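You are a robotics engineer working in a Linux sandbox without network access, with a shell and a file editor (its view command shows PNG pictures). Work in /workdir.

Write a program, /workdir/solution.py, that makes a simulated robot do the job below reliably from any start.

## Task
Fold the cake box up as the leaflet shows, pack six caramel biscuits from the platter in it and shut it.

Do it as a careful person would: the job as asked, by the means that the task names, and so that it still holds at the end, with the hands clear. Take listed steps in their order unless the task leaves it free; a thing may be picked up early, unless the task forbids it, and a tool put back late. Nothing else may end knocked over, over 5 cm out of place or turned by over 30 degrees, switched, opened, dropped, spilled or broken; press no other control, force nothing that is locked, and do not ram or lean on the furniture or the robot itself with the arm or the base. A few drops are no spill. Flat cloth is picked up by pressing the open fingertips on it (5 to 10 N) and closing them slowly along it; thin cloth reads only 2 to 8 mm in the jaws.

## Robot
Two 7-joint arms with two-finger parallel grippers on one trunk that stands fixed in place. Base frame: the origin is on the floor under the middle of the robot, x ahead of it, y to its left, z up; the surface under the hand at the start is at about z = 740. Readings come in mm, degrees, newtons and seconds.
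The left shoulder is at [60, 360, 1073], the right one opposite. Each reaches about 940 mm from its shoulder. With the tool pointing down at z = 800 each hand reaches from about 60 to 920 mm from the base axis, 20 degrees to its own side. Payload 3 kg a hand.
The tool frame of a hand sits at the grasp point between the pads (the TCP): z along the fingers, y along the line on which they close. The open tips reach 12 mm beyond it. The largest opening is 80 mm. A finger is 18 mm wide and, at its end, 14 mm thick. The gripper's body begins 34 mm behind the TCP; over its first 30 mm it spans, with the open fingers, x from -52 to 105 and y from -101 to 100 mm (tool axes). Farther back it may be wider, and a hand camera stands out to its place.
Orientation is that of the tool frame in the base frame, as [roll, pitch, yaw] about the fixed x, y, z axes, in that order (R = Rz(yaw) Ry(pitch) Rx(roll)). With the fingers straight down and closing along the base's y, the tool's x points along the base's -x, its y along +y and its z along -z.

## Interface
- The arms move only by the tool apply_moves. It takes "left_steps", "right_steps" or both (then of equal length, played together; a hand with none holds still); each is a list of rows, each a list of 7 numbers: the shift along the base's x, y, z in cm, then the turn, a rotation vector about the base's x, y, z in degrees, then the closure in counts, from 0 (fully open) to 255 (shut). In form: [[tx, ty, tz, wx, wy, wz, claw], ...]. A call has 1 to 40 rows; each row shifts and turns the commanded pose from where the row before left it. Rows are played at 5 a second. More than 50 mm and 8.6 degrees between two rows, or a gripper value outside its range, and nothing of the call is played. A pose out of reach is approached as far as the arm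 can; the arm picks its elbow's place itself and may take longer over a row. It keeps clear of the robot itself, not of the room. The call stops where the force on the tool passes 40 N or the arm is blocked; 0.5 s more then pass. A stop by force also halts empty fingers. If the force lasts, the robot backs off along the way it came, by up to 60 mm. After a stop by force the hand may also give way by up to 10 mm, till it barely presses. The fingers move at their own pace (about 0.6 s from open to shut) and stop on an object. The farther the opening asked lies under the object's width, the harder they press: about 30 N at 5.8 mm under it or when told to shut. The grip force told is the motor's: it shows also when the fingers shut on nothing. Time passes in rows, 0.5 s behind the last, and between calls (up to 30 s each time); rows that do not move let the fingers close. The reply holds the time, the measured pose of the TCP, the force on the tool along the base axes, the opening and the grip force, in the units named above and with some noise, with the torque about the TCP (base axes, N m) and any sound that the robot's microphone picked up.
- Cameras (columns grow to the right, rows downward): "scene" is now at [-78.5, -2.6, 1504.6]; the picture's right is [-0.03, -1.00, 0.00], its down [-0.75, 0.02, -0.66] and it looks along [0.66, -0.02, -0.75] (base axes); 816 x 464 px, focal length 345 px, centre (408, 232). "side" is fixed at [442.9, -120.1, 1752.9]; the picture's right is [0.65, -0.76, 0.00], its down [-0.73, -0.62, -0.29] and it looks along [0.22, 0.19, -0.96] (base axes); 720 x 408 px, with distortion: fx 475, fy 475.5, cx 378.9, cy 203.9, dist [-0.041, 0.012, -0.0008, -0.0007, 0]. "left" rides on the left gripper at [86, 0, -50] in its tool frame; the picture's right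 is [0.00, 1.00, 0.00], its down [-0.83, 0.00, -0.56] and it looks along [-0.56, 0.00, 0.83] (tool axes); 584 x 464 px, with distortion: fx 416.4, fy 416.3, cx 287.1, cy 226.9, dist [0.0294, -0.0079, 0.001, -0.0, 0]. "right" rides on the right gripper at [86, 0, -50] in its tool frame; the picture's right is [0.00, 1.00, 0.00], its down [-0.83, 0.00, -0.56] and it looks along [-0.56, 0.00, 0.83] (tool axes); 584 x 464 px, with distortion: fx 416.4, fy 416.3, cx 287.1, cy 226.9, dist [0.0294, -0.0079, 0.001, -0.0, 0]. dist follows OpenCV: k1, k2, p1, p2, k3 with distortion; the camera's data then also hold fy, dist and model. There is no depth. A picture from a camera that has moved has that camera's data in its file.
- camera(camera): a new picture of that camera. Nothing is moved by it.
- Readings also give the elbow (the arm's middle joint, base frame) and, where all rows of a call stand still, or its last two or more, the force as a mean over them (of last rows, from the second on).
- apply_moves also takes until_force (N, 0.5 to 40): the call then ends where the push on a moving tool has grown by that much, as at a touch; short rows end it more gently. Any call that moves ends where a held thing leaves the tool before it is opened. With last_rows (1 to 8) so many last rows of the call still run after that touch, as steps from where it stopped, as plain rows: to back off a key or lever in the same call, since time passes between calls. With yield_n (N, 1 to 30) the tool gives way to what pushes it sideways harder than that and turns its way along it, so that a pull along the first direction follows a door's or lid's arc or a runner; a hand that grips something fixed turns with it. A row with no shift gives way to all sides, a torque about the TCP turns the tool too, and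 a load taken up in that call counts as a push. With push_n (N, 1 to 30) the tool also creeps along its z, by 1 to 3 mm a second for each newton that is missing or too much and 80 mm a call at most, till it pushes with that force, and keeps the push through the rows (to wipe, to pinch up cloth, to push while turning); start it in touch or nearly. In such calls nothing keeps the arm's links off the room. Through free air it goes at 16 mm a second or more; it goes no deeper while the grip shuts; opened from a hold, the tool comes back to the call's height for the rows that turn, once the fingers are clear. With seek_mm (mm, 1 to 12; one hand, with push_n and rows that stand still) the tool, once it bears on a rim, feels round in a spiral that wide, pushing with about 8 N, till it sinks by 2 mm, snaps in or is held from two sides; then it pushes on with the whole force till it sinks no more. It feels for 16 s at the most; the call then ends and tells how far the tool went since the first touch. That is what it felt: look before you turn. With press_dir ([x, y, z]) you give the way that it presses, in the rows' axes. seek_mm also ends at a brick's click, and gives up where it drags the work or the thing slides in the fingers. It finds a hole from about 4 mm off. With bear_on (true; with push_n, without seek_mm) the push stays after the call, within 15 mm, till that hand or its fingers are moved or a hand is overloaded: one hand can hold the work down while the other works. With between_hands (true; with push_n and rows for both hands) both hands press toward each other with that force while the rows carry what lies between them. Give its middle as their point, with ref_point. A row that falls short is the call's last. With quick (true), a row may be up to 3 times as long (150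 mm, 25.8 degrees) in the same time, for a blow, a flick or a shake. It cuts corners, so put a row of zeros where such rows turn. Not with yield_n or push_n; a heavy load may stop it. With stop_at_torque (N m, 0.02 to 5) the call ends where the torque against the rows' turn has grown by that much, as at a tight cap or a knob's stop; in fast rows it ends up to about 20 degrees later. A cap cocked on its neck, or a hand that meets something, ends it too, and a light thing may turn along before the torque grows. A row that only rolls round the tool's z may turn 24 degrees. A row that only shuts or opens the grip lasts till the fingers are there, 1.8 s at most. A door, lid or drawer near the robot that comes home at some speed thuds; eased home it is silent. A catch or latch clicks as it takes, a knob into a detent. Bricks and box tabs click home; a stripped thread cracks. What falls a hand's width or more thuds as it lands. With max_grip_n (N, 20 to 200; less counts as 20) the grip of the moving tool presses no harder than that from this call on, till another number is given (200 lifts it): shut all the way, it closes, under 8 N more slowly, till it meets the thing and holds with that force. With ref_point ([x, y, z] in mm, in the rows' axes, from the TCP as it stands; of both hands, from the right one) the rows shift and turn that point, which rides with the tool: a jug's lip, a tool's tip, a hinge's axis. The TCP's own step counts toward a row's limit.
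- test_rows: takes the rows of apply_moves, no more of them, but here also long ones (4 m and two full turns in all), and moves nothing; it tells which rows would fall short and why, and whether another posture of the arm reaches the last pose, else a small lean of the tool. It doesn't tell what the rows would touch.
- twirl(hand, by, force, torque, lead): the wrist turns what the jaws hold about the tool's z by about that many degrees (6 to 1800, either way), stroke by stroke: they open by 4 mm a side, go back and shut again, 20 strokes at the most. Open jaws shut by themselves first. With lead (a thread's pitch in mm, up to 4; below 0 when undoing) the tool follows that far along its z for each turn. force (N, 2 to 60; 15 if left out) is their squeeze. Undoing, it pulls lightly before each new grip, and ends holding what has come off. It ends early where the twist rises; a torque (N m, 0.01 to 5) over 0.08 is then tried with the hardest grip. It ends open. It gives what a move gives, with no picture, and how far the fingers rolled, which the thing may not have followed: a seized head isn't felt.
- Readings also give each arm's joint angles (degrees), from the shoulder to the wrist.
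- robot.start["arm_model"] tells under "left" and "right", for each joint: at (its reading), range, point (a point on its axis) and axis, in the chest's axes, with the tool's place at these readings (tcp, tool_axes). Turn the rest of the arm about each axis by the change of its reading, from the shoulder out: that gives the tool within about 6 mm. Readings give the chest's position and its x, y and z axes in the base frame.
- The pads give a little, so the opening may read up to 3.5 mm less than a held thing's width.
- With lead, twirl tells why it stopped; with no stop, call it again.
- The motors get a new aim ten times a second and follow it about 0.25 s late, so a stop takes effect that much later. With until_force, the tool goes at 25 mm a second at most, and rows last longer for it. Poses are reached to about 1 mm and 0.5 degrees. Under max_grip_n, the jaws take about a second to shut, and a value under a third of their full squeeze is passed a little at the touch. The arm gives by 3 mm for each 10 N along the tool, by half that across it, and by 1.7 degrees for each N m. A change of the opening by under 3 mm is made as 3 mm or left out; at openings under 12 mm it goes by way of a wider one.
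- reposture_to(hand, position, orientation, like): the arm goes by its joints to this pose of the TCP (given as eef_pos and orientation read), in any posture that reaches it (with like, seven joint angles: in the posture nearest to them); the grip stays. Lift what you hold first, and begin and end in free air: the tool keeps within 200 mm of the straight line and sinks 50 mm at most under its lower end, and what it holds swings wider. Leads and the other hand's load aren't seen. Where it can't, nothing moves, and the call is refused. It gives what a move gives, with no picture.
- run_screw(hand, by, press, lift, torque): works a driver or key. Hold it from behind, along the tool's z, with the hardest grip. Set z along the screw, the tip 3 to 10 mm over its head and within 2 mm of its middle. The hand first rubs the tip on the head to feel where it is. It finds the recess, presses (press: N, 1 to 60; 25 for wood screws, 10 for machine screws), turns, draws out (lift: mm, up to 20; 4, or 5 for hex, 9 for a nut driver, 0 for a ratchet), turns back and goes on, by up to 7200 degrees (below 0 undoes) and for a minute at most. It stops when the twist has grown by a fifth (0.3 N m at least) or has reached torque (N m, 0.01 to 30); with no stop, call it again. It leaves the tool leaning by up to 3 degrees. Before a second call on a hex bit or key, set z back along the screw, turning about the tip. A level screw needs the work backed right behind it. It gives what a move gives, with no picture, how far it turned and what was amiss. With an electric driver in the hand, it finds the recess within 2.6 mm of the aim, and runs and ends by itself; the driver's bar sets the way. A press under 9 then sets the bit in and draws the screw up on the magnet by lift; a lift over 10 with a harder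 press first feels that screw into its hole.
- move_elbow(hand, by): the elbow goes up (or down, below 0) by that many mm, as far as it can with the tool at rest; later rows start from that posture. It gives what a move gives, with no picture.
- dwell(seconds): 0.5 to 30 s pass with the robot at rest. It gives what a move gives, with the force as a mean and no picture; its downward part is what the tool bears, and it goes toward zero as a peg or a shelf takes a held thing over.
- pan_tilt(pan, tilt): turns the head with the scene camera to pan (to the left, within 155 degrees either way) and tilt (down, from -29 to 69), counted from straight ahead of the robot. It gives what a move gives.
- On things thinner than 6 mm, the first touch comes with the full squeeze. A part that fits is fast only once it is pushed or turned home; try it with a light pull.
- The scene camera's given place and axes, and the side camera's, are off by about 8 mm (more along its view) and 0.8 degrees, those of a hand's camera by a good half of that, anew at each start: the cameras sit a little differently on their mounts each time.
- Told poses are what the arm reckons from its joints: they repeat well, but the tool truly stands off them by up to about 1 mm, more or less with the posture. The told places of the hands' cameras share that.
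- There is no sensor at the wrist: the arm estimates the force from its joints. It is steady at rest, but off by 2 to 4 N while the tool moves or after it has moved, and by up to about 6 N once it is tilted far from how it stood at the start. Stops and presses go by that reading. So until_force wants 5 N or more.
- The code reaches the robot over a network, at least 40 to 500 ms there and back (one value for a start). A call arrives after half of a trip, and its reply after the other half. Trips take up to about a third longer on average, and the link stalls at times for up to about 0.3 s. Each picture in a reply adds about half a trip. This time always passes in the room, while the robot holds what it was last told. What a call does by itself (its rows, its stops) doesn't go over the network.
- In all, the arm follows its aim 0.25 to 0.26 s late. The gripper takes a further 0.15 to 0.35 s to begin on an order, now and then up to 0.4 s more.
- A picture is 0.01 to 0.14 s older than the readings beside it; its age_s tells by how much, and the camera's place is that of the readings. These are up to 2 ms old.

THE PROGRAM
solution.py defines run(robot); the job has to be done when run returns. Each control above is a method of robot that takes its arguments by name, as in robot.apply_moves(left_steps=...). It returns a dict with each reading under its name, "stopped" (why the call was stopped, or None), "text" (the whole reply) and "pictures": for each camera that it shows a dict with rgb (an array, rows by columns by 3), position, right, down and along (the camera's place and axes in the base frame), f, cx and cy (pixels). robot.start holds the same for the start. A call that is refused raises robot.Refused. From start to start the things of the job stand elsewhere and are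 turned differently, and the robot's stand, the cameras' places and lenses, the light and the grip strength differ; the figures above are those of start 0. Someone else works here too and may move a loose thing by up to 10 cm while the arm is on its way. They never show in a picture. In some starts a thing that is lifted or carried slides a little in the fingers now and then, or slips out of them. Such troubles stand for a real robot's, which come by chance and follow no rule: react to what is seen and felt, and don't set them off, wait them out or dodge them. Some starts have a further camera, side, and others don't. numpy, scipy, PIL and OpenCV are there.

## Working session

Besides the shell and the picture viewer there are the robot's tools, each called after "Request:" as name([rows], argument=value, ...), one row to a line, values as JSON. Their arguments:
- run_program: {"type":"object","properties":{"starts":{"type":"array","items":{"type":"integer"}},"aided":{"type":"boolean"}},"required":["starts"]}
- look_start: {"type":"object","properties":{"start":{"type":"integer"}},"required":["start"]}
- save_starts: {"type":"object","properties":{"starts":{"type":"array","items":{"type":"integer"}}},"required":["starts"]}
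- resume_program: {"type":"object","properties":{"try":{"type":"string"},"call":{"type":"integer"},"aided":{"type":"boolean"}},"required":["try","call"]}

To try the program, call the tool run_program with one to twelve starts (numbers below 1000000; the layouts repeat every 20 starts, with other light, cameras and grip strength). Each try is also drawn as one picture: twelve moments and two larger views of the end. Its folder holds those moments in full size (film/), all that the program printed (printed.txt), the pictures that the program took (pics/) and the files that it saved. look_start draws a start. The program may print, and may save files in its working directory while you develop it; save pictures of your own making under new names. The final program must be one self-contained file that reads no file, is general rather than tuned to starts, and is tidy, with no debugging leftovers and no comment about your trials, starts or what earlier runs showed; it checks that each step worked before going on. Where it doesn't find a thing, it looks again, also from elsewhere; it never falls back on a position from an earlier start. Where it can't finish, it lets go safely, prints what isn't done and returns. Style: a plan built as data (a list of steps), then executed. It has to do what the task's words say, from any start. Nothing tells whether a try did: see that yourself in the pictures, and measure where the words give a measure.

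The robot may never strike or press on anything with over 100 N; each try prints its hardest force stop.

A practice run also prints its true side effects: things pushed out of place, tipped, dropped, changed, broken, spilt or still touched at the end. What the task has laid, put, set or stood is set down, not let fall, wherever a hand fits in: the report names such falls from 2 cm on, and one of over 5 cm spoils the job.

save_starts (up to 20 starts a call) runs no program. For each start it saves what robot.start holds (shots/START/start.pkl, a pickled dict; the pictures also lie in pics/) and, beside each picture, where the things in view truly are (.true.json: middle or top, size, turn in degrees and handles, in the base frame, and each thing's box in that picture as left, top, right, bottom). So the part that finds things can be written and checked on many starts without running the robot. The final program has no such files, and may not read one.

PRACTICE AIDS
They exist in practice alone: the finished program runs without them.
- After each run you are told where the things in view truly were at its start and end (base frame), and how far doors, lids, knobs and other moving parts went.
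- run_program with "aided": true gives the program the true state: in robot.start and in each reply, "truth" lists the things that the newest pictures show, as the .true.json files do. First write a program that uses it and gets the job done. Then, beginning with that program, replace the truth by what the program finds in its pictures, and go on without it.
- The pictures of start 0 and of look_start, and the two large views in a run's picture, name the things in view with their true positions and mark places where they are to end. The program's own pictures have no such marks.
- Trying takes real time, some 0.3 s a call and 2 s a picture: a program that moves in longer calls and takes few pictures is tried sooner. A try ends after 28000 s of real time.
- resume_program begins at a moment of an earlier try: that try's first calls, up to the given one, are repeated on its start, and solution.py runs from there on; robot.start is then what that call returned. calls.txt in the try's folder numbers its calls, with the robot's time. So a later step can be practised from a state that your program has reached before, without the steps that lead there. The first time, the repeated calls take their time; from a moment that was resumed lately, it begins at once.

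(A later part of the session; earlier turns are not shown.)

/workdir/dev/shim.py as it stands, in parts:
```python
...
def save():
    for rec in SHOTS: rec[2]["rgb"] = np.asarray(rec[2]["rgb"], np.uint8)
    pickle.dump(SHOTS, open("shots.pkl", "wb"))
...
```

Request:
run_program(starts=[412,413,414,415,416,417,418,419])

```text
start 412: the program ran to its end; ended at 1229 s after 649 calls; force stops 0; side effects: none; picture: runs/112_start412/film.png
truly, at the start (base frame, mm): cake box middle [528.0, 134.0, 741.0], turned 6.0 degrees; caramel biscuit middle [470.0, -232.0, 758.0], turned -39.0 degrees; cake box inside top [527.0, 136.0, 743.0], turned 6.0 degrees; caramel biscuit middle [456.0, -157.0, 758.0], turned -79.0 degrees; caramel biscuit middle [533.0, -143.0, 758.0], turned 1.0 degrees; caramel biscuit middle [624.0, -203.0, 758.0], turned 121.0 degrees; caramel biscuit middle [609.0, -128.0, 758.0], turned 81.0 degrees; caramel biscuit middle [547.0, -217.0, 758.0], turned 41.0 degrees; cake box right side middle [641.0, 147.0, 741.0], turned to 0.0 degrees (shut 90.0, open 0.0); cake box front wall middle [541.0, 16.0, 741.0], turned to -0.0 degrees (shut 90.0, open 0.0); cake box right front ear middle [655.0, 27.0, 741.0], turned to -0.0 degrees (shut 90.0, open 0.0); cake box wall top middle [544.0, -12.0, 741.0], turned to -0.0 degrees (shut 90.0, open 0.0); cake box back wall middle [514.0, 253.0, 741.0], turned to -0.0 degrees (shut 90.0, open 0.0); cake box right back ear middle [628.0, 265.0, 741.0], turned to 0.0 degrees (shut 90.0, open 0.0); cake box inner wall middle [547.0, -39.0, 741.0], turned to 0.0 degrees (shut 90.0, open 0.0); cake box left side middle [414.0, 121.0, 741.0], turned to 0.0 degrees (shut 90.0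, open 0.0)
truly, at the end (base frame, mm): cake box middle [536.0, 180.0, 741.0], turned 14.0 degrees; caramel biscuit middle [556.0, 242.0, 753.0], turned 90.0 degrees; cake box inside top [536.0, 182.0, 743.0], turned 14.0 degrees; caramel biscuit middle [491.0, 226.0, 753.0], turned 170.0 degrees; caramel biscuit middle [566.0, 193.0, 753.0], turned -5.0 degrees; caramel biscuit middle [502.0, 177.0, 753.0], turned 129.0 degrees; caramel biscuit middle [580.0, 142.0, 753.0], turned -150.0 degrees; caramel biscuit middle [515.0, 127.0, 753.0], turned 50.0 degrees; cake box wall top middle [558.0, 91.0, 791.0], turned to 89.0 degrees (shut 90.0, open 0.0); cake box left front ear middle [500.0, 77.0, 766.0], turned to 89.6 degrees (shut 90.0, open 0.0); cake box lid flap middle [556.0, 99.0, 770.0], turned to 87.0 degrees (shut 90.0, open 0.0); cake box front wall middle [559.0, 88.0, 766.0], turned to 89.4 degrees (shut 90.0, open 0.0); cake box inner wall middle [557.0, 95.0, 767.0], turned to 90.2 degrees (shut 90.0, open 0.0); cake box right front ear middle [617.0, 106.0, 766.0], turned to 89.6 degrees (shut 90.0, open 0.0); cake box lid middle [535.0, 187.0, 790.0], turned to 92.6 degrees (shut 90.0, open 0.0); cake box left lid wing middle [454.0, 164.0, 771.0], turned to 94.2 degrees (shut 90.0, open 0.0)
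truly, parts that move: cake box right side turns from 90 (shut) to 0 (open) degrees: 0 at the start, 0 to 138 on the way, 89.7 at the end; cake box front wall turns from 90 (shut) to 0 (open) degrees: -0 at the start, -0 to 90.5 on the way, 89.4 at the end; cake box right front ear turns from 90 (shut) to 0 (open) degrees: -0 at the start, -6 to 146.1 on the way, 89.6 at the end; cake box wall top turns from 90 (shut) to 0 (open) degrees: -0 at the start, -0.2 to 97.6 on the way, 89 at the end; cake box back wall turns from 90 (shut) to 0 (open) degrees: -0 at the start, -0.6 to 90.5 on the way, 87.4 at the end; cake box right back ear turns from 90 (shut) to 0 (open) degrees: 0 at the start, -7.2 to 148.5 on the way, 89.4 at the end; cake box inner wall turns from 90 (shut) to 0 (open) degrees: 0 at the start, 0 to 110.8 on the way, 90.2 at the end; cake box left side turns from 90 (shut) to 0 (open) degrees: 0 at the start, 0 to 139.3 on the way, 89.9 at the end
The box is folded, packed with six biscuits and shut.

start 413: the program ran to its end; ended at 1245 s after 653 calls; force stops 0; side effects: none; picture: runs/112_start413/film.png
truly, at the start (base frame, mm): cake box middle [567.0, 158.0, 741.0], turned -16.0 degrees; caramel biscuit middle [581.0, -193.0, 758.0], turned -103.0 degrees; cake box inside top [567.0, 159.0, 743.0], turned -16.0 degrees; caramel biscuit middle [509.0, -111.0, 758.0], turned -143.0 degrees; caramel biscuit middle [501.0, -267.0, 758.0], turned 17.0 degrees; caramel biscuit middle [585.0, -115.0, 758.0], turned 177.0 degrees; caramel biscuit middle [505.0, -189.0, 758.0], turned -63.0 degrees; caramel biscuit middle [576.0, -271.0, 758.0], turned -23.0 degrees; platter middle [543.0, -191.0, 744.0], turned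 177.0 degrees; red t-shirt middle [776.0, -407.0, 772.0], its own corners (two of the hem, then the upper outer ends) [[758.0, -416.0, 761.0], [779.0, -422.0, 741.0], [795.0, -347.0, 741.0], [800.0, -512.0, 747.0]], the middle of its top edge [838.0, -411.0, 741.0], 19% lying open; cake box right back ear middle [710.0, 239.0, 741.0], turned to 0.0 degrees (shut 90.0, open 0.0); cake box right side middle [676.0, 125.0, 741.0], turned to 0.0 degrees (shut 90.0, open 0.0); cake box back wall middle [600.0, 272.0, 741.0], turned to -0.0 degrees (shut 90.0, open 0.0); cake box leaflet middle [920.0, 164.0, 873.0], turned -78.0 degrees; cake box right lid wing middle [734.0, 355.0, 741.0], turned to 0.0 degrees (shut 90.0, open 0.0); cake box lid middle [633.0, 381.0, 741.0], turned to 0.0 degrees (shut 90.0, open 0.0)
truly, at the end (base frame, mm): cake box middle [539.0, 185.0, 741.0], turned 16.0 degrees; caramel biscuit middle [554.0, 249.0, 753.0], turned -57.0 degrees; cake box inside top [538.0, 187.0, 743.0], turned 16.0 degrees; caramel biscuit middle [489.0, 229.0, 753.0], turned -93.0 degrees; caramel biscuit middle [570.0, 198.0, 753.0], turned 28.0 degrees; caramel biscuit middle [504.0, 179.0, 753.0], turned -18.0 degrees; caramel biscuit middle [586.0, 148.0, 753.0], turned 107.0 degrees; caramel biscuit middle [519.0, 132.0, 753.0], turned 68.0 degrees; cake box wall top middle [563.0, 97.0, 791.0], turned to 88.9 degrees (shut 90.0, open 0.0); cake box left front ear middle [505.0, 81.0, 766.0], turned to 89.6 degrees (shut 90.0, open 0.0); cake box lid flap middle [561.0, 105.0, 770.0], turned to 86.9 degrees (shut 90.0, open 0.0); cake box front wall middle [564.0, 94.0, 766.0], turned to 89.4 degrees (shut 90.0, open 0.0); cake box inner wall middle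 [562.0, 101.0, 767.0], turned to 90.2 degrees (shut 90.0, open 0.0); cake box lid middle [537.0, 192.0, 790.0], turned to 92.8 degrees (shut 90.0, open 0.0); cake box right front ear middle [621.0, 114.0, 766.0], turned to 89.6 degrees (shut 90.0, open 0.0); cake box left lid wing middle [457.0, 166.0, 771.0], turned to 94.8 degrees (shut 90.0, open 0.0)
truly, parts that move: cake box right back ear turns from 90 (shut) to 0 (open) degrees: 0 at the start, -10.6 to 147 on the way, 89.4 at the end; cake box right side turns from 90 (shut) to 0 (open) degrees: 0 at the start, 0 to 139.6 on the way, 89.9 at the end; cake box back wall turns from 90 (shut) to 0 (open) degrees: -0 at the start, -0.1 to 90.5 on the way, 87.5 at the end; cake box right lid wing turns from 90 (shut) to 0 (open) degrees: 0 at the start, 0 to 167 on the way, 97.8 at the end; cake box lid turns from 90 (shut) to 0 (open) degrees: 0 at the start, -2.7 to 92.8 on the way, 92.8 at the end; cake box left back ear turns from 90 (shut) to 0 (open) degrees: 0 at the start, -10.1 to 148.7 on the way, 89.4 at the end; cake box right front ear turns from 90 (shut) to 0 (open) degrees: -0 at the start, -10.6 to 149.8 on the way, 89.6 at the end; cake box left lid wing turns from 90 (shut) to 0 (open) degrees: 0 at the start, 0 to 161.7 on the way, 94.8 at the end
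The box is folded, packed with six biscuits and shut.

start 414: the program ran to its end; ended at 1207 s after 646 calls; force stops 0; side effects: none; picture: runs/112_start414/film.png
truly, at the start (base frame, mm): cake box middle [613.0, 144.0, 741.0], turned -11.0 degrees; caramel biscuit middle [730.0, -178.0, 758.0], turned 59.0 degrees; cake box inside top [613.0, 146.0, 743.0], turned -11.0 degrees; caramel biscuit middle [715.0, -252.0, 758.0], turned 99.0 degrees; caramel biscuit middle [639.0, -237.0, 758.0], turned 19.0 degrees; caramel biscuit middle [562.0, -223.0, 758.0], turned -61.0 degrees; caramel biscuit middle [577.0, -148.0, 758.0], turned -101.0 degrees; caramel biscuit middle [653.0, -163.0, 758.0], turned -21.0 degrees; cake box right side middle [725.0, 122.0, 741.0], turned to 0.0 degrees (shut 90.0, open 0.0); cake box front wall middle [591.0, 27.0, 741.0], turned to -0.0 degrees (shut 90.0, open 0.0); cake box back wall middle [635.0, 261.0, 741.0], turned to -0.0 degrees (shut 90.0, open 0.0); cake box left side middle [501.0, 165.0, 741.0], turned to 0.0 degrees (shut 90.0, open 0.0); cake box wall top middle [586.0, -1.0, 741.0], turned to -0.0 degrees (shut 90.0, open 0.0); cake box right back ear middle [747.0, 239.0, 741.0], turned to 0.0 degrees (shut 90.0, open 0.0); cake box right front ear middle [703.0, 4.0, 741.0], turned to -0.0 degrees (shut 90.0, open 0.0); cake box inner wall middle [580.0, -28.0, 741.0], turned to 0.0 degrees (shut 90.0, open 0.0)
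truly, at the end (base frame, mm): cake box middle [538.0, 183.0, 741.0], turned 15.0 degrees; caramel biscuit middle [555.0, 244.0, 753.0], turned -12.0 degrees; cake box inside top [538.0, 185.0, 743.0], turned 15.0 degrees; caramel biscuit middle [489.0, 227.0, 753.0], turned 69.0 degrees; caramel biscuit middle [569.0, 198.0, 753.0], turned 28.0 degrees; caramel biscuit middle [503.0, 179.0, 753.0], turned 148.0 degrees; caramel biscuit middle [583.0, 145.0, 753.0], turned 108.0 degrees; caramel biscuit middle [515.0, 127.0, 753.0], turned -172.0 degrees; cake box wall top middle [561.0, 95.0, 791.0], turned to 88.6 degrees (shut 90.0, open 0.0); cake box left front ear middle [503.0, 80.0, 766.0], turned to 89.6 degrees (shut 90.0, open 0.0); cake box lid flap middle [559.0, 103.0, 770.0], turned to 87.1 degrees (shut 90.0, open 0.0); cake box front wall middle [562.0, 91.0, 766.0], turned to 89.4 degrees (shut 90.0, open 0.0); cake box inner wall middle [560.0, 98.0, 767.0], turned to 90.6 degrees (shut 90.0, open 0.0); cake box right front ear middle [619.0, 110.0, 766.0], turned to 89.6 degrees (shut 90.0, open 0.0); cake box lid middle [536.0, 190.0, 791.0], turned to 92.5 degrees (shut 90.0, open 0.0); cake box left lid wing middle [456.0, 166.0, 771.0], turned to 95.0 degrees (shut 90.0, open 0.0)
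truly, parts that move: cake box right side turns from 90 (shut) to 0 (open) degrees: 0 at the start, 0 to 139.8 on the way, 89.7 at the end; cake box front wall turns from 90 (shut) to 0 (open) degrees: -0 at the start, -0.2 to 90.4 on the way, 89.4 at the end; cake box back wall turns from 90 (shut) to 0 (open) degrees: -0 at the start, -0.1 to 90.5 on the way, 87.4 at the end; cake box left side turns from 90 (shut) to 0 (open) degrees: 0 at the start, 0 to 139.6 on the way, 90 at the end; cake box wall top turns from 90 (shut) to 0 (open) degrees: -0 at the start, -0.1 to 97.4 on the way, 88.6 at the end; cake box right back ear turns from 90 (shut) to 0 (open) degrees: 0 at the start, -10.8 to 149 on the way, 89.4 at the end; cake box right front ear turns from 90 (shut) to 0 (open) degrees: -0 at the start, -0.8 to 149.6 on the way, 89.6 at the end; cake box inner wall turns from 90 (shut) to 0 (open) degrees: 0 at the start, 0 to 109.1 on the way, 90.6 at the end
The box is folded, packed with six biscuits and shut.

start 415: the program ran to its end; ended at 1306 s after 629 calls; force stops 0; side effects: none; picture: runs/112_start415/film.png
truly, at the start (base frame, mm): cake box middle [552.0, 169.0, 741.0], turned 6.0 degrees; caramel biscuit middle [667.0, -202.0, 758.0], turned 50.0 degrees; cake box inside top [552.0, 171.0, 743.0], turned 6.0 degrees; caramel biscuit middle [494.0, -220.0, 758.0], turned -70.0 degrees; caramel biscuit middle [641.0, -273.0, 758.0], turned 90.0 degrees; caramel biscuit middle [520.0, -149.0, 758.0], turned -110.0 degrees; caramel biscuit middle [593.0, -175.0, 758.0], turned -30.0 degrees; caramel biscuit middle [568.0, -247.0, 758.0], turned 10.0 degrees; cake box left side middle [439.0, 157.0, 741.0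], turned to 0.0 degrees (shut 90.0, open 0.0); cake box front wall middle [565.0, 51.0, 741.0], turned to -0.0 degrees (shut 90.0, open 0.0); cake box left front ear middle [452.0, 37.0, 741.0], turned to -0.0 degrees (shut 90.0, open 0.0); platter middle [581.0, -211.0, 744.0], turned -110.0 degrees; cake box wall top middle [568.0, 23.0, 741.0], turned to -0.0 degrees (shut 90.0, open 0.0); cake box inner wall middle [571.0, -4.0, 741.0], turned to 0.0 degrees (shut 90.0, open 0.0); cake box back wall middle [539.0, 288.0, 741.0], turned to -0.0 degrees (shut 90.0, open 0.0); cake box left back ear middle [426.0, 275.0, 741.0], turned to 0.0 degrees (shut 90.0, open 0.0)
truly, at the end (base frame, mm): cake box middle [538.0, 182.0, 741.0], turned 15.0 degrees; caramel biscuit middle [555.0, 245.0, 753.0], turned -20.0 degrees; cake box inside top [537.0, 184.0, 743.0], turned 15.0 degrees; caramel biscuit middle [490.0, 228.0, 753.0], turned 60.0 degrees; caramel biscuit middle [570.0, 195.0, 753.0], turned 20.0 degrees; caramel biscuit middle [503.0, 180.0, 753.0], turned 140.0 degrees; caramel biscuit middle [583.0, 147.0, 753.0], turned 100.0 degrees; caramel biscuit middle [516.0, 127.0, 753.0], turned -180.0 degrees; cake box wall top middle [562.0, 94.0, 791.0], turned to 89.2 degrees (shut 90.0, open 0.0); cake box left front ear middle [503.0, 78.0, 766.0], turned to 89.6 degrees (shut 90.0, open 0.0); cake box front wall middle [562.0, 91.0, 766.0], turned to 89.4 degrees (shut 90.0, open 0.0); cake box lid flap middle [559.0, 102.0, 769.0], turned to 86.6 degrees (shut 90.0, open 0.0); cake box inner wall middle [561.0, 98.0, 766.0], turned to 89.9 degrees (shut 90.0, open 0.0); cake box lid middle [536.0, 189.0, 790.0], turned to 93.0 degrees (shut 90.0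, open 0.0); cake box right front ear middle [620.0, 110.0, 766.0], turned to 89.6 degrees (shut 90.0, open 0.0); cake box left lid wing middle [457.0, 165.0, 771.0], turned to 96.8 degrees (shut 90.0, open 0.0)
truly, parts that move: cake box left side turns from 90 (shut) to 0 (open) degrees: 0 at the start, 0 to 139.8 on the way, 89.9 at the end; cake box front wall turns from 90 (shut) to 0 (open) degrees: -0 at the start, -0.3 to 90.9 on the way, 89.4 at the end; cake box left front ear turns from 90 (shut) to 0 (open) degrees: -0 at the start, -10.9 to 150.1 on the way, 89.6 at the end; cake box wall top turns from 90 (shut) to 0 (open) degrees: -0 at the start, -0.1 to 97.4 on the way, 89.2 at the end; cake box inner wall turns from 90 (shut) to 0 (open) degrees: 0 at the start, 0 to 109.2 on the way, 89.9 at the end; cake box back wall turns from 90 (shut) to 0 (open) degrees: -0 at the start, -0 to 90.5 on the way, 87.5 at the end; cake box left back ear turns from 90 (shut) to 0 (open) degrees: 0 at the start, -10.9 to 148.9 on the way, 89.4 at the end; cake box right side turns from 90 (shut) to 0 (open) degrees: 0 at the start, 0 to 139.6 on the way, 89.8 at the end
The box is folded, packed with six biscuits and shut.

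start 416: the program ran to its end; ended at 1230 s after 649 calls; force stops 0; side effects: none; picture: runs/112_start416/film.png
truly, at the start (base frame, mm): cake box middle [558.0, 196.0, 741.0], turned 19.0 degrees; caramel biscuit middle [629.0, -134.0, 758.0], turned 167.0 degrees; cake box inside top [557.0, 198.0, 743.0], turned 19.0 degrees; caramel biscuit middle [555.0, -54.0, 758.0], turned -73.0 degrees; caramel biscuit middle [707.0, -139.0, 758.0], turned 87.0 degrees; caramel biscuit middle [551.0, -130.0, 758.0], turned -113.0 degrees; caramel biscuit middle [633.0, -58.0, 758.0], turned -153.0 degrees; caramel biscuit middle [711.0, -63.0, 758.0], turned 127.0 degrees; cake box right side middle [665.0, 234.0, 741.0], turned to 0.0 degrees (shut 90.0, open 0.0); cake box right back ear middle [626.0, 346.0, 741.0], turned to 0.0 degrees (shut 90.0, open 0.0); platter middle [631.0, -96.0, 744.0], turned 87.0 degrees; cake box back wall middle [518.0, 309.0, 741.0], turned to -0.0 degrees (shut 90.0, open 0.0); cake box right front ear middle [705.0, 120.0, 741.0], turned to -0.0 degrees (shut 90.0, open 0.0); red t-shirt middle [776.0, -307.0, 772.0], its own corners (two of the hem, then the upper outer ends) [[758.0, -316.0, 761.0], [779.0, -322.0, 741.0], [795.0, -247.0, 741.0], [800.0, -412.0, 747.0]], the middle of its top edge [838.0, -311.0, 741.0], 19% lying open; cake box front wall middle [597.0, 83.0, 741.0], turned to -0.0 degrees (shut 90.0, open 0.0); cake box wall top middle [606.0, 57.0, 741.0], turned to -0.0 degrees (shut 90.0, open 0.0)
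truly, at the end (base frame, mm): cake box middle [537.0, 184.0, 741.0], turned 15.0 degrees; caramel biscuit middle [556.0, 246.0, 753.0], turned 17.0 degrees; cake box inside top [537.0, 186.0, 743.0], turned 15.0 degrees; caramel biscuit middle [490.0, 228.0, 753.0], turned -63.0 degrees; caramel biscuit middle [568.0, 197.0, 753.0], turned -24.0 degrees; caramel biscuit middle [503.0, 180.0, 753.0], turned -143.0 degrees; caramel biscuit middle [581.0, 149.0, 753.0], turned -103.0 degrees; caramel biscuit middle [516.0, 130.0, 753.0], turned 177.0 degrees; cake box wall top middle [561.0, 96.0, 791.0], turned to 88.7 degrees (shut 90.0, open 0.0); cake box left front ear middle [503.0, 81.0, 766.0], turned to 89.6 degrees (shut 90.0, open 0.0); cake box front wall middle [562.0, 93.0, 766.0], turned to 89.4 degrees (shut 90.0, open 0.0); cake box lid flap middle [559.0, 104.0, 769.0], turned to 86.7 degrees (shut 90.0, open 0.0); cake box inner wall middle [560.0, 100.0, 767.0], turned to 90.4 degrees (shut 90.0, open 0.0); cake box right front ear middle [619.0, 112.0, 766.0], turned to 89.6 degrees (shut 90.0, open 0.0); cake box lid middle [536.0, 191.0, 790.0], turned to 92.9 degrees (shut 90.0, open 0.0); cake box left lid wing middle [456.0, 167.0, 771.0], turned to 94.5 degrees (shut 90.0, open 0.0)
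truly, parts that move: cake box right side turns from 90 (shut) to 0 (open) degrees: 0 at the start, 0 to 139.1 on the way, 89.9 at the end; cake box right back ear turns from 90 (shut) to 0 (open) degrees: 0 at the start, -9.5 to 147.3 on the way, 89.4 at the end; cake box back wall turns from 90 (shut) to 0 (open) degrees: -0 at the start, -0.6 to 90.5 on the way, 87.5 at the end; cake box right front ear turns from 90 (shut) to 0 (open) degrees: -0 at the start, -9.5 to 150.4 on the way, 89.6 at the end; cake box front wall turns from 90 (shut) to 0 (open) degrees: -0 at the start, -0 to 90.8 on the way, 89.4 at the end; cake box wall top turns from 90 (shut) to 0 (open) degrees: -0 at the start, -0.2 to 98 on the way, 88.7 at the end; cake box left side turns from 90 (shut) to 0 (open) degrees: 0 at the start, 0 to 139.1 on the way, 90.2 at the end; cake box right lid wing turns from 90 (shut) to 0 (open) degrees: 0 at the start, 0 to 165 on the way, 96.5 at the end
The box is folded, packed with six biscuits and shut.

start 417: the program ran to its end; ended at 1314 s after 665 calls; force stops 0; side effects: none; picture: runs/112_start417/film.png
truly, at the start (base frame, mm): cake box middle [650.0, 203.0, 741.0], turned 0.0 degrees; caramel biscuit middle [496.0, -154.0, 758.0], turned -51.0 degrees; cake box inside top [650.0, 205.0, 743.0], turned 0.0 degrees; caramel biscuit middle [574.0, -156.0, 758.0], turned 29.0 degrees; caramel biscuit middle [498.0, -78.0, 758.0], turned -91.0 degrees; caramel biscuit middle [654.0, -81.0, 758.0], turned 69.0 degrees; caramel biscuit middle [576.0, -80.0, 758.0], turned -11.0 degrees; caramel biscuit middle [652.0, -157.0, 758.0], turned 109.0 degrees; cake box left side middle [536.0, 203.0, 741.0],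 turned to 0.0 degrees (shut 90.0, open 0.0); cake box left back ear middle [536.0, 322.0, 741.0], turned to 0.0 degrees (shut 90.0, open 0.0); cake box back wall middle [650.0, 323.0, 741.0], turned to -0.0 degrees (shut 90.0, open 0.0); cake box left front ear middle [536.0, 83.0, 741.0], turned to -0.0 degrees (shut 90.0, open 0.0); cake box front wall middle [650.0, 84.0, 741.0], turned to -0.0 degrees (shut 90.0, open 0.0); cake box right side middle [764.0, 203.0, 741.0], turned to 0.0 degrees (shut 90.0, open 0.0); cake box wall top middle [650.0, 56.0, 741.0], turned to -0.0 degrees (shut 90.0, open 0.0); cake box left lid wing middle [545.0, 440.0, 741.0], turned to 0.0 degrees (shut 90.0, open 0.0)
truly, at the end (base frame, mm): cake box middle [536.0, 180.0, 741.0], turned 14.0 degrees; caramel biscuit middle [554.0, 244.0, 753.0], turned -1.0 degrees; cake box inside top [536.0, 182.0, 743.0], turned 14.0 degrees; caramel biscuit middle [488.0, 226.0, 753.0], turned 78.0 degrees; caramel biscuit middle [567.0, 195.0, 753.0], turned 157.0 degrees; caramel biscuit middle [498.0, 178.0, 753.0], turned 38.0 degrees; caramel biscuit middle [578.0, 146.0, 753.0], turned 118.0 degrees; caramel biscuit middle [513.0, 129.0, 753.0], turned -162.0 degrees; cake box wall top middle [558.0, 92.0, 791.0], turned to 88.5 degrees (shut 90.0, open 0.0); cake box left front ear middle [500.0, 77.0, 766.0], turned to 89.6 degrees (shut 90.0, open 0.0); cake box lid flap middle [556.0, 100.0, 770.0], turned to 86.9 degrees (shut 90.0, open 0.0); cake box front wall middle [559.0, 88.0, 766.0], turned to 89.4 degrees (shut 90.0, open 0.0); cake box inner wall middle [557.0, 95.0, 767.0], turned to 90.7 degrees (shut 90.0, open 0.0); cake box right front ear middle [617.0, 106.0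, 766.0], turned to 89.6 degrees (shut 90.0, open 0.0); cake box lid middle [534.0, 187.0, 790.0], turned to 92.7 degrees (shut 90.0, open 0.0); cake box left lid wing middle [454.0, 164.0, 771.0], turned to 95.7 degrees (shut 90.0, open 0.0)
truly, parts that move: cake box left side turns from 90 (shut) to 0 (open) degrees: 0 at the start, 0 to 138.7 on the way, 89.7 at the end; cake box left back ear turns from 90 (shut) to 0 (open) degrees: 0 at the start, -8.7 to 152.4 on the way, 89.4 at the end; cake box back wall turns from 90 (shut) to 0 (open) degrees: -0 at the start, -0.6 to 90.5 on the way, 87.4 at the end; cake box left front ear turns from 90 (shut) to 0 (open) degrees: -0 at the start, -8.7 to 151.7 on the way, 89.6 at the end; cake box front wall turns from 90 (shut) to 0 (open) degrees: -0 at the start, -0 to 90.5 on the way, 89.4 at the end; cake box right side turns from 90 (shut) to 0 (open) degrees: 0 at the start, 0 to 139.9 on the way, 89.7 at the end; cake box wall top turns from 90 (shut) to 0 (open) degrees: -0 at the start, -0.2 to 97.9 on the way, 88.5 at the end; cake box left lid wing turns from 90 (shut) to 0 (open) degrees: 0 at the start, 0 to 163.5 on the way, 95.7 at the end
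The box is folded, packed with six biscuits and shut.

start 418: the program ran to its end; ended at 1210 s after 653 calls; force stops 0; side effects: none; picture: runs/112_start418/film.png
truly, at the start (base frame, mm): cake box middle [553.0, 56.0, 741.0], turned 8.0 degrees; caramel biscuit middle [710.0, -262.0, 758.0], turned -167.0 degrees; cake box inside top [553.0, 57.0, 743.0], turned 8.0 degrees; caramel biscuit middle [635.0, -239.0, 758.0], turned -87.0 degrees; caramel biscuit middle [763.0, -357.0, 758.0], turned 73.0 degrees; caramel biscuit middle [613.0, -312.0, 758.0], turned -127.0 degrees; caramel biscuit middle [785.0, -284.0, 758.0], turned 113.0 degrees; caramel biscuit middle [688.0, -334.0, 758.0], turned 153.0 degrees; cake box left side middle [440.0, 39.0, 741.0], turned to 0.0 degrees (shut 90.0, open 0.0); cake box left back ear middle [423.0, 156.0, 741.0], turned to 0.0 degrees (shut 90.0, open 0.0); cake box left front ear middle [458.0, -80.0, 741.0], turned to -0.0 degrees (shut 90.0, open 0.0); cake box back wall middle [535.0, 174.0, 741.0], turned to -0.0 degrees (shut 90.0, open 0.0); cake box front wall middle [571.0, -62.0, 741.0], turned to -0.0 degrees (shut 90.0, open 0.0); cake box left lid wing middle [415.0, 274.0, 741.0], turned to 0.0 degrees (shut 90.0, open 0.0); cake box inner wall middle [579.0, -117.0, 741.0], turned to 0.0 degrees (shut 90.0, open 0.0); cake box wall top middle [575.0, -90.0, 741.0], turned to -0.0 degrees (shut 90.0, open 0.0)
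truly, at the end (base frame, mm): cake box middle [535.0, 182.0, 741.0], turned 15.0 degrees; caramel biscuit middle [551.0, 246.0, 753.0], turned 3.0 degrees; cake box inside top [534.0, 184.0, 743.0], turned 15.0 degrees; caramel biscuit middle [484.0, 227.0, 753.0], turned -76.0 degrees; caramel biscuit middle [567.0, 198.0, 753.0], turned -39.0 degrees; caramel biscuit middle [500.0, 178.0, 753.0], turned -156.0 degrees; caramel biscuit middle [577.0, 147.0, 753.0], turned -117.0 degrees; caramel biscuit middle [512.0, 128.0, 753.0], turned 163.0 degrees; cake box wall top middle [559.0, 94.0, 791.0], turned to 88.0 degrees (shut 90.0, open 0.0); cake box left front ear middle [501.0, 78.0, 766.0], turned to 89.6 degrees (shut 90.0, open 0.0); cake box front wall middle [560.0, 90.0, 766.0], turned to 89.4 degrees (shut 90.0, open 0.0); cake box inner wall middle [558.0, 97.0, 767.0], turned to 91.2 degrees (shut 90.0, open 0.0); cake box lid flap middle [557.0, 102.0, 767.0], turned to 86.3 degrees (shut 90.0, open 0.0); cake box right front ear middle [617.0, 110.0, 766.0], turned to 89.6 degrees (shut 90.0, open 0.0); cake box lid middle [533.0, 189.0, 789.0], turned to 93.4 degrees (shut 90.0, open 0.0); cake box left lid wing middle [453.0, 164.0, 770.0], turned to 94.4 degrees (shut 90.0, open 0.0)
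truly, parts that move: cake box left side turns from 90 (shut) to 0 (open) degrees: 0 at the start, 0 to 139.8 on the way, 90.1 at the end; cake box left back ear turns from 90 (shut) to 0 (open) degrees: 0 at the start, -10.9 to 149.8 on the way, 89.4 at the end; cake box left front ear turns from 90 (shut) to 0 (open) degrees: -0 at the start, -10.9 to 151.1 on the way, 89.6 at the end; cake box back wall turns from 90 (shut) to 0 (open) degrees: -0 at the start, -0.1 to 90.5 on the way, 87.5 at the end; cake box front wall turns from 90 (shut) to 0 (open) degrees: -0 at the start, -0.2 to 90.8 on the way, 89.4 at the end; cake box left lid wing turns from 90 (shut) to 0 (open) degrees: 0 at the start, 0 to 161.3 on the way, 94.4 at the end; cake box inner wall turns from 90 (shut) to 0 (open) degrees: 0 at the start, -0.1 to 110.1 on the way, 91.2 at the end; cake box wall top turns from 90 (shut) to 0 (open) degrees: -0 at the start, -0.1 to 97.5 on the way, 88 at the end
The box is folded, packed with six biscuits and shut.

start 419: the program ran to its end; ended at 1529 s after 669 calls; force stops 0; side effects: none; picture: runs/112_start419/film.png
truly, at the start (base frame, mm): cake box middle [625.0, 242.0, 741.0], turned 4.0 degrees; caramel biscuit middle [679.0, -56.0, 758.0], turned 78.0 degrees; cake box inside top [625.0, 244.0, 743.0], turned 4.0 degrees; caramel biscuit middle [601.0, -66.0, 758.0], turned -2.0 degrees; caramel biscuit middle [689.0, -131.0, 758.0], turned 118.0 degrees; caramel biscuit middle [534.0, -152.0, 758.0], turned -42.0 degrees; caramel biscuit middle [524.0, -77.0, 758.0], turned -82.0 degrees; caramel biscuit middle [611.0, -142.0, 758.0], turned 38.0 degrees; cake box left side middle [511.0, 234.0, 741.0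], turned to 0.0 degrees (shut 90.0, open 0.0); cake box left back ear middle [503.0, 353.0, 741.0], turned to 0.0 degrees (shut 90.0, open 0.0); cake box left front ear middle [520.0, 114.0, 741.0], turned to -0.0 degrees (shut 90.0, open 0.0); cake box back wall middle [616.0, 361.0, 741.0], turned to -0.0 degrees (shut 90.0, open 0.0); cake box front wall middle [634.0, 123.0, 741.0], turned to -0.0 degrees (shut 90.0, open 0.0); cake box wall top middle [636.0, 96.0, 741.0], turned to -0.0 degrees (shut 90.0, open 0.0); cake box inner wall middle [638.0, 68.0, 741.0], turned to 0.0 degrees (shut 90.0, open 0.0); cake box left lid wing middle [504.0, 471.0, 741.0], turned to 0.0 degrees (shut 90.0, open 0.0)
truly, at the end (base frame, mm): cake box middle [536.0, 180.0, 741.0], turned 16.0 degrees; caramel biscuit middle [555.0, 241.0, 753.0], turned 7.0 degrees; cake box inside top [536.0, 182.0, 743.0], turned 16.0 degrees; caramel biscuit middle [486.0, 225.0, 753.0], turned 88.0 degrees; caramel biscuit middle [569.0, 194.0, 753.0], turned 148.0 degrees; caramel biscuit middle [502.0, 176.0, 753.0], turned 48.0 degrees; caramel biscuit middle [582.0, 145.0, 753.0], turned 128.0 degrees; caramel biscuit middle [516.0, 127.0, 753.0], turned -151.0 degrees; cake box wall top middle [561.0, 92.0, 791.0], turned to 88.5 degrees (shut 90.0, open 0.0); cake box left front ear middle [503.0, 76.0, 766.0], turned to 89.6 degrees (shut 90.0, open 0.0); cake box lid flap middle [559.0, 100.0, 770.0], turned to 87.1 degrees (shut 90.0, open 0.0); cake box front wall middle [562.0, 89.0, 766.0], turned to 89.4 degrees (shut 90.0, open 0.0); cake box inner wall middle [560.0, 96.0, 767.0], turned to 90.7 degrees (shut 90.0, open 0.0); cake box lid middle [534.0, 187.0, 791.0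], turned to 92.5 degrees (shut 90.0, open 0.0); cake box right front ear middle [619.0, 109.0, 766.0], turned to 89.6 degrees (shut 90.0, open 0.0); cake box left lid wing middle [455.0, 162.0, 771.0], turned to 95.5 degrees (shut 90.0, open 0.0)
truly, parts that move: cake box left side turns from 90 (shut) to 0 (open) degrees: 0 at the start, 0 to 139 on the way, 89.8 at the end; cake box left back ear turns from 90 (shut) to 0 (open) degrees: 0 at the start, -9.2 to 151.7 on the way, 89.4 at the end; cake box left front ear turns from 90 (shut) to 0 (open) degrees: -0 at the start, -9.2 to 149.7 on the way, 89.6 at the end; cake box back wall turns from 90 (shut) to 0 (open) degrees: -0 at the start, -0.6 to 90.5 on the way, 87.4 at the end; cake box front wall turns from 90 (shut) to 0 (open) degrees: -0 at the start, -0 to 90.8 on the way, 89.4 at the end; cake box wall top turns from 90 (shut) to 0 (open) degrees: -0 at the start, -0.1 to 97.9 on the way, 88.5 at the end; cake box inner wall turns from 90 (shut) to 0 (open) degrees: 0 at the start, 0 to 109.6 on the way, 90.7 at the end; cake box left lid wing turns from 90 (shut) to 0 (open) degrees: 0 at the start, 0 to 162.5 on the way, 95.5 at the end
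pack biscuit 3: nothing is between the pads
The box is folded, packed with six biscuits and shut.
```

```bash
cd /workdir && for s in 412 413 414 415 416 417 418 419; do echo "== $s"; cat runs/112_start$s/printed.txt | tail -5; done; ls runs/112_start419/pics | tail -70 | tr '\n' ' '; echo; grep -n "" runs/112_start419/calls.txt | wc -l; head -3 runs/112_start419/calls.txt | cut -c1-200
```

```text
== 412
The box is folded, packed with six biscuits and shut.
== 413
The box is folded, packed with six biscuits and shut.
== 414
The box is folded, packed with six biscuits and shut.
== 415
The box is folded, packed with six biscuits and shut.
== 416
The box is folded, packed with six biscuits and shut.
== 417
The box is folded, packed with six biscuits and shut.
== 418
The box is folded, packed with six biscuits and shut.
== 419
pack biscuit 3: nothing is between the pads
The box is folded, packed with six biscuits and shut.
552_right.json 552_right.png 564_left.json 564_left.png 565_right.json 565_right.png 566_scene.json 566_scene.png 570_right.json 570_right.png 582_left.json 582_left.png 583_right.json 583_right.png 584_scene.json 584_scene.png 588_right.json 588_right.png 603_left.json 603_left.png 604_right.json 604_right.png 605_scene.json 605_scene.png 609_right.json 609_right.png 621_left.json 621_left.png 622_right.json 622_right.png 623_scene.json 623_scene.png 627_right.json 627_right.png 639_left.json 639_left.png 640_right.json 640_right.png 641_scene.json 641_scene.png 645_right.json 645_right.png 657_left.json 657_left.png 658_right.json 658_right.png 659_scene.json 659_scene.png 663_right.json 663_right.png 675_left.json 675_left.png 676_right.json 676_right.png 679_right.json 679_right.png 711_left.json 711_left.png 712_right.json 712_right.png 714_left.json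 714_left.png 715_right.json 715_right.png 718_right.json 718_right.png 727_left.json 727_left.png 728_right.json 728_right.png 
669
1 5.2 s reposture_to
2 10.6 s reposture_to
3 11.1 s camera
```

View /workdir/runs/112_start419/film.png

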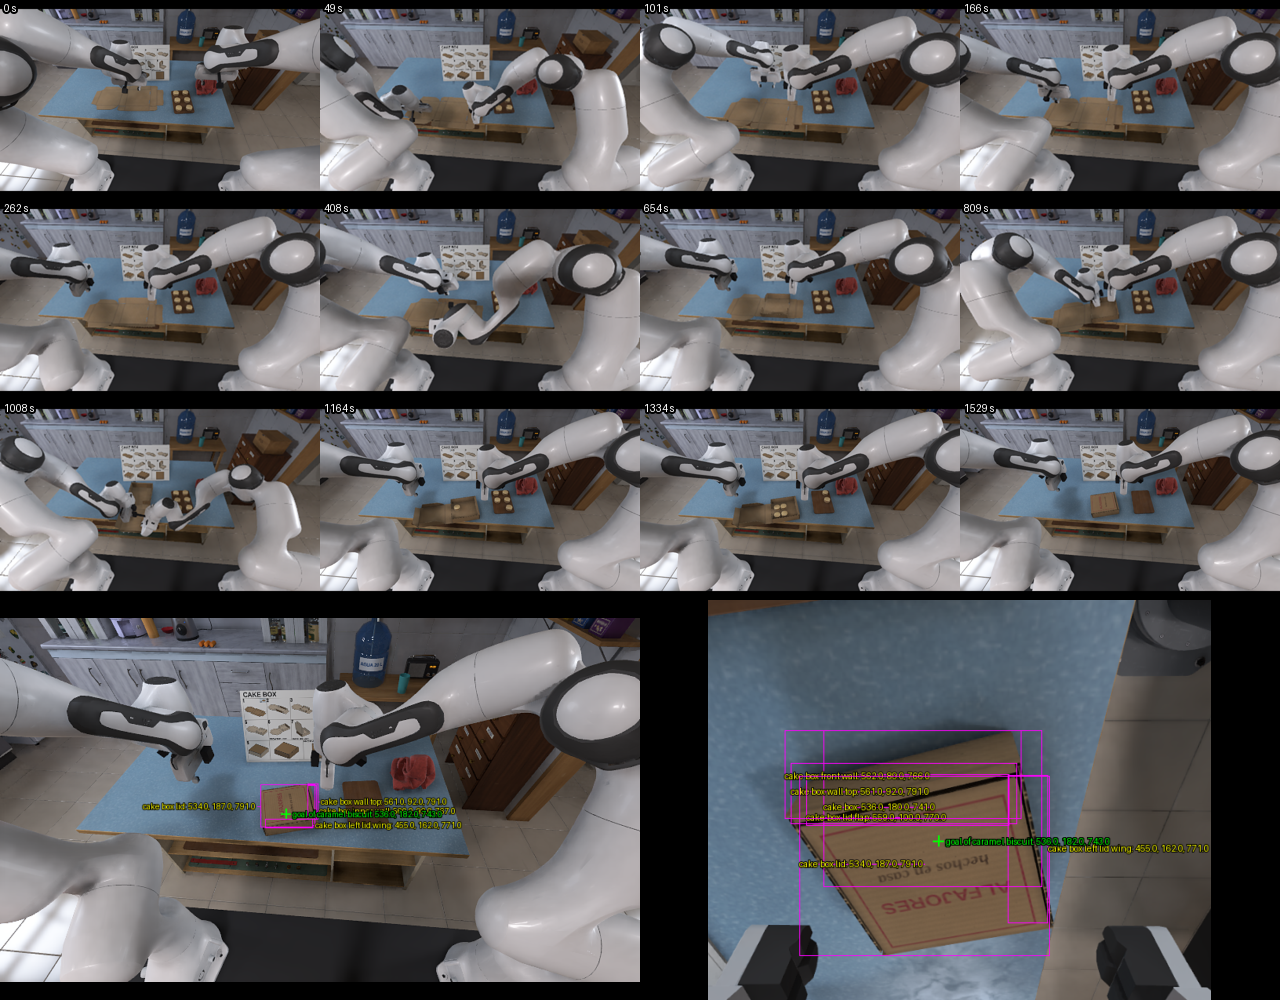

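```bash
cd /workdir && python3 - <<'E'
from PIL import Image, ImageDraw
d='runs/112_start419/pics/'
names=['565_right','570_right','583_right','588_right','604_right','609_right','622_right','627_right']
W,H=438,348
im=Image.new('RGB',(W*4,H*2))
for i,n in enumerate(names):
    p=Image.open(d+n+'.png').convert('RGB').resize((W,H))
    ImageDraw.Draw(p).text((4,4),n,fill=(255,255,0))
    im.paste(p,((i%4)*W,(i//4)*H))
im.save('dev/m419.png')
E
ls runs/112_start419/pics | grep png | sed -n '/^5[0-9][0-9]/p' | tr '\n' ' '; echo; sed -n 490,580p runs/112_start419/calls.txt | tr '\n' ';'
```

```text
504_left.png 505_right.png 510_left.png 511_right.png 529_left.png 530_right.png 533_left.png 545_left.png 547_right.png 548_scene.png 552_right.png 564_left.png 565_right.png 566_scene.png 570_right.png 582_left.png 583_right.png 584_scene.png 588_right.png 
490 1122.5 s camera;491 1123.3 s camera;492 1126.4 s reposture_to;493 1128.5 s apply_moves;494 1130.1 s apply_moves;495 1130.5 s camera;496 1132.5 s apply_moves;497 1138.0 s apply_moves;498 1140.2 s apply_moves;499 1142.8 s apply_moves;500 1149.6 s apply_moves;501 1152.7 s apply_moves;502 1154.7 s apply_moves;503 1156.4 s apply_moves;504 1157.8 s apply_moves;505 1160.3 s reposture_to;506 1162.3 s apply_moves;507 1162.7 s camera;508 1163.4 s camera;509 1164.2 s camera;510 1167.2 s reposture_to;511 1169.4 s apply_moves;512 1170.9 s apply_moves;513 1171.4 s camera;514 1173.4 s apply_moves;515 1178.7 s apply_moves;516 1180.9 s apply_moves;517 1182.9 s apply_moves;518 1189.6 s apply_moves;519 1192.7 s apply_moves;520 1194.9 s apply_moves;521 1196.6 s apply_moves;522 1198.0 s apply_moves;523 1200.1 s reposture_to;524 1202.2 s apply_moves;525 1202.7 s camera;526 1203.3 s camera;527 1204.2 s camera;528 1207.0 s reposture_to;529 1209.2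 s apply_moves;530 1210.9 s apply_moves;531 1211.4 s camera;532 1213.3 s apply_moves;533 1218.8 s apply_moves;534 1220.8 s apply_moves;535 1223.0 s apply_moves;536 1225.1 s apply_moves;537 1227.6 s apply_moves;538 1229.6 s apply_moves;539 1231.7 s apply_moves;540 1234.6 s apply_moves;541 1239.5 s reposture_to;542 1241.6 s apply_moves;543 1244.5 s reposture_to;544 1247.4 s reposture_to;545 1251.9 s reposture_to;546 1252.4 s camera;547 1253.0 s camera;548 1253.9 s camera;549 1256.9 s reposture_to;550 1259.0 s apply_moves;551 1260.6 s apply_moves;552 1261.0 s camera;553 1263.4 s apply_moves;554 1268.9 s apply_moves;555 1270.8 s apply_moves;556 1272.8 s apply_moves;557 1279.5 s apply_moves;558 1282.6 s apply_moves;559 1284.8 s apply_moves;560 1286.7 s apply_moves;561 1288.1 s apply_moves;562 1290.3 s reposture_to;563 1292.6 s apply_moves;564 1293.1 s camera;565 1293.8 s camera;566 1294.6 s camera;567 1297.6 s reposture_to;568 1299.7 s apply_moves;569 1301.2 s apply_moves;570 1301.7 s camera;571 1303.7 s apply_moves;572 1309.0 s apply_moves;573 1311.2 s apply_moves;574 1313.2 s apply_moves;575 1319.9 s apply_moves;576 1323.0 s apply_moves;577 1325.2 s apply_moves;578 1326.9 s apply_moves;579 1328.3 s apply_moves;580 1330.2 s reposture_to;
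```

View /workdir/dev/m419.png

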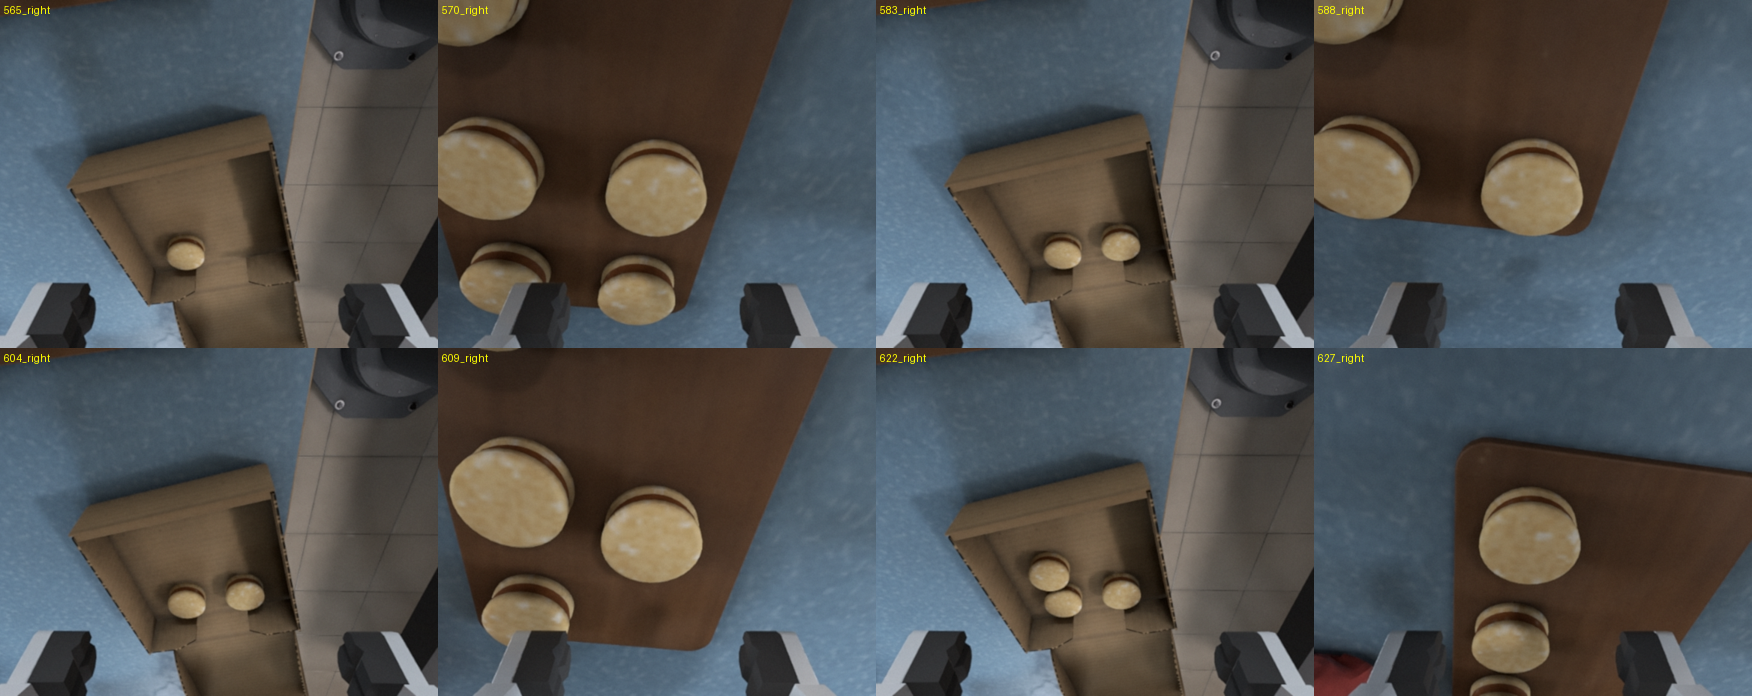

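```bash
cd /workdir && python3 - <<'E'
from PIL import Image, ImageDraw
import glob,os
W,H=365,290
im=Image.new('RGB',(W*4,H*4))
for k,s in enumerate(range(412,420)):
    fs=sorted(glob.glob(f'runs/112_start{s}/pics/*_right.png'))
    sc=sorted(glob.glob(f'runs/112_start{s}/pics/*_scene.png'))
    last_scene=int(os.path.basename(sc[-1])[:3])
    after=[f for f in fs if int(os.path.basename(f)[:3])>last_scene]
    for j,f in enumerate([after[1],fs[-1]]):
        p=Image.open(f).convert('RGB').resize((W,H))
        ImageDraw.Draw(p).text((4,4),f'{s} '+os.path.basename(f),fill=(255,255,0))
        i=2*k+j
        im.paste(p,((i%4)*W,(i//4)*H))
im.save('dev/m112.png')
E
grep -nEi "truth|aided|open\(|pickle|imwrite|\.save|debug|trial|start [0-9]|earlier run|TODO" solution.py; grep -n "print(" solution.py; tail -90 solution.py
```

```text
330:            print(f"the {first} hand has to wait: {trouble}")
397:                        print(f"while backing off: {trouble}")
1514:                print(f"{step.label}: it does not prove done")
1516:                print(f"{step.label}: {trouble}")
1528:            print(f"Stopped: {trouble}. Not done: {', '.join(later.label for later in PLAN[index:])}.")
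1530:    print("The box is folded, packed with six biscuits and shut.")
         {"front wall": (80, 90), "wall top": (None, 86), "inner wall": (None, 93)}, clicks=TABS),
    Step("crease the back wall", CORNER_OUT, crease_back_wall),
    Step("crease the tuck flap", LID_OUT, fold_lid_flap, (EY, 105, 0), {"tuck flap": (38, 53)}),
    Step("stand the near wing", LID_OUT, fold_lid_flap, (-EX, 172, 5), {"near wing": (86, 96)}),
    Step("stand the far wing", LID_OUT, fold_lid_flap, (EX, 172, 5), {"far wing": (86, 96)}),
    *[Step(f"pack biscuit {count}", CORNER_OUT, pack, packed=count) for count in range(1, len(SPOTS) + 1)],
    Step("tuck the lid in", None, shut_lid, (CORNER_OUT,), SHUT, gape=12),
    Step("press the lid home", None, press_lid, (), SHUT, gape=4.5),
    Step("slide the box clear of the edge", None, push_inland, (45,)),
]
TRIES = 7


class Job:
    def __init__(self, robot):
        self.hands = Hands(robot)
        self.eyes = Eyes(robot, self.hands)
        self.vacant = np.zeros(2)   # a place that a biscuit has been taken from
        self.failed_grips = []      # turns of the hand at which the next biscuit could not be taken

    @property
    def folds(self):
        return self.eyes.box.folds

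    def approach(self, elbows=None, **poses):
        """Fly hands over some poses, see that the box is still in its place, and come down."""
        for hand, pose in poses.items():
            self.hands.fly(hand, pose, (elbows or {}).get(hand, 25))
        self.eyes.confirm(poses)
        self.hands.go(**poses)

    def bring(self, station):
        table = self.eyes.table
        goal = Place(*table.world((station.x, station.y, 0))[:2], table.yaw + station.yaw)
        for _ in range(5):
            if (np.abs(vec(*self.hands.frame) - goal) <= station[3:]).all():
                return
            (carry if self.folds["far side"] > 65 else drag)(self, goal)
            self.eyes.survey()
        raise Trouble("the box could not be brought to its place")

    def shows(self, step):
        return (all(self.folds[name] >= least for name, least in step.least.items())
                and len(self.eyes.packed) >= step.packed and self.eyes.box.gape <= step.gape
                and self.hands.clicks >= step.clicks)

    def recover(self, step):
        """Get clear of the work and see how things stand."""
        self.hands.back_off()
        if self.eyes.table is None:
            self.eyes.calibrate()
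            return
        self.hands.park()
        try:
            self.eyes.survey(step.usual, step.least)
        except Trouble:
            self.eyes.seek()
            self.eyes.survey(step.usual, step.least)

    def carry_out(self, step):
        lost = self.eyes.table is None
        for _ in range(TRIES):
            try:
                if lost:
                    self.recover(step)
                    lost = False
                if not (step.folds or step.packed) or not self.shows(step):
                    if step.station:
                        self.bring(step.station)
                    step.action(self, *step.arguments)
                self.eyes.survey(step.usual, step.least)
                if self.shows(step):
                    return
                print(f"{step.label}: it does not prove done")
            except Trouble as trouble:
                print(f"{step.label}: {trouble}")
                lost = True
        raise Trouble(f"{TRIES} tries to {step.label} failed")


def run(robot):
    job = Job(robot)
    for index, step in enumerate(PLAN):
        try:
            job.carry_out(step)
        except Trouble as trouble:
            job.hands.back_off()
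            print(f"Stopped: {trouble}. Not done: {', '.join(later.label for later in PLAN[index:])}.")
            return
    print("The box is folded, packed with six biscuits and shut.")
```

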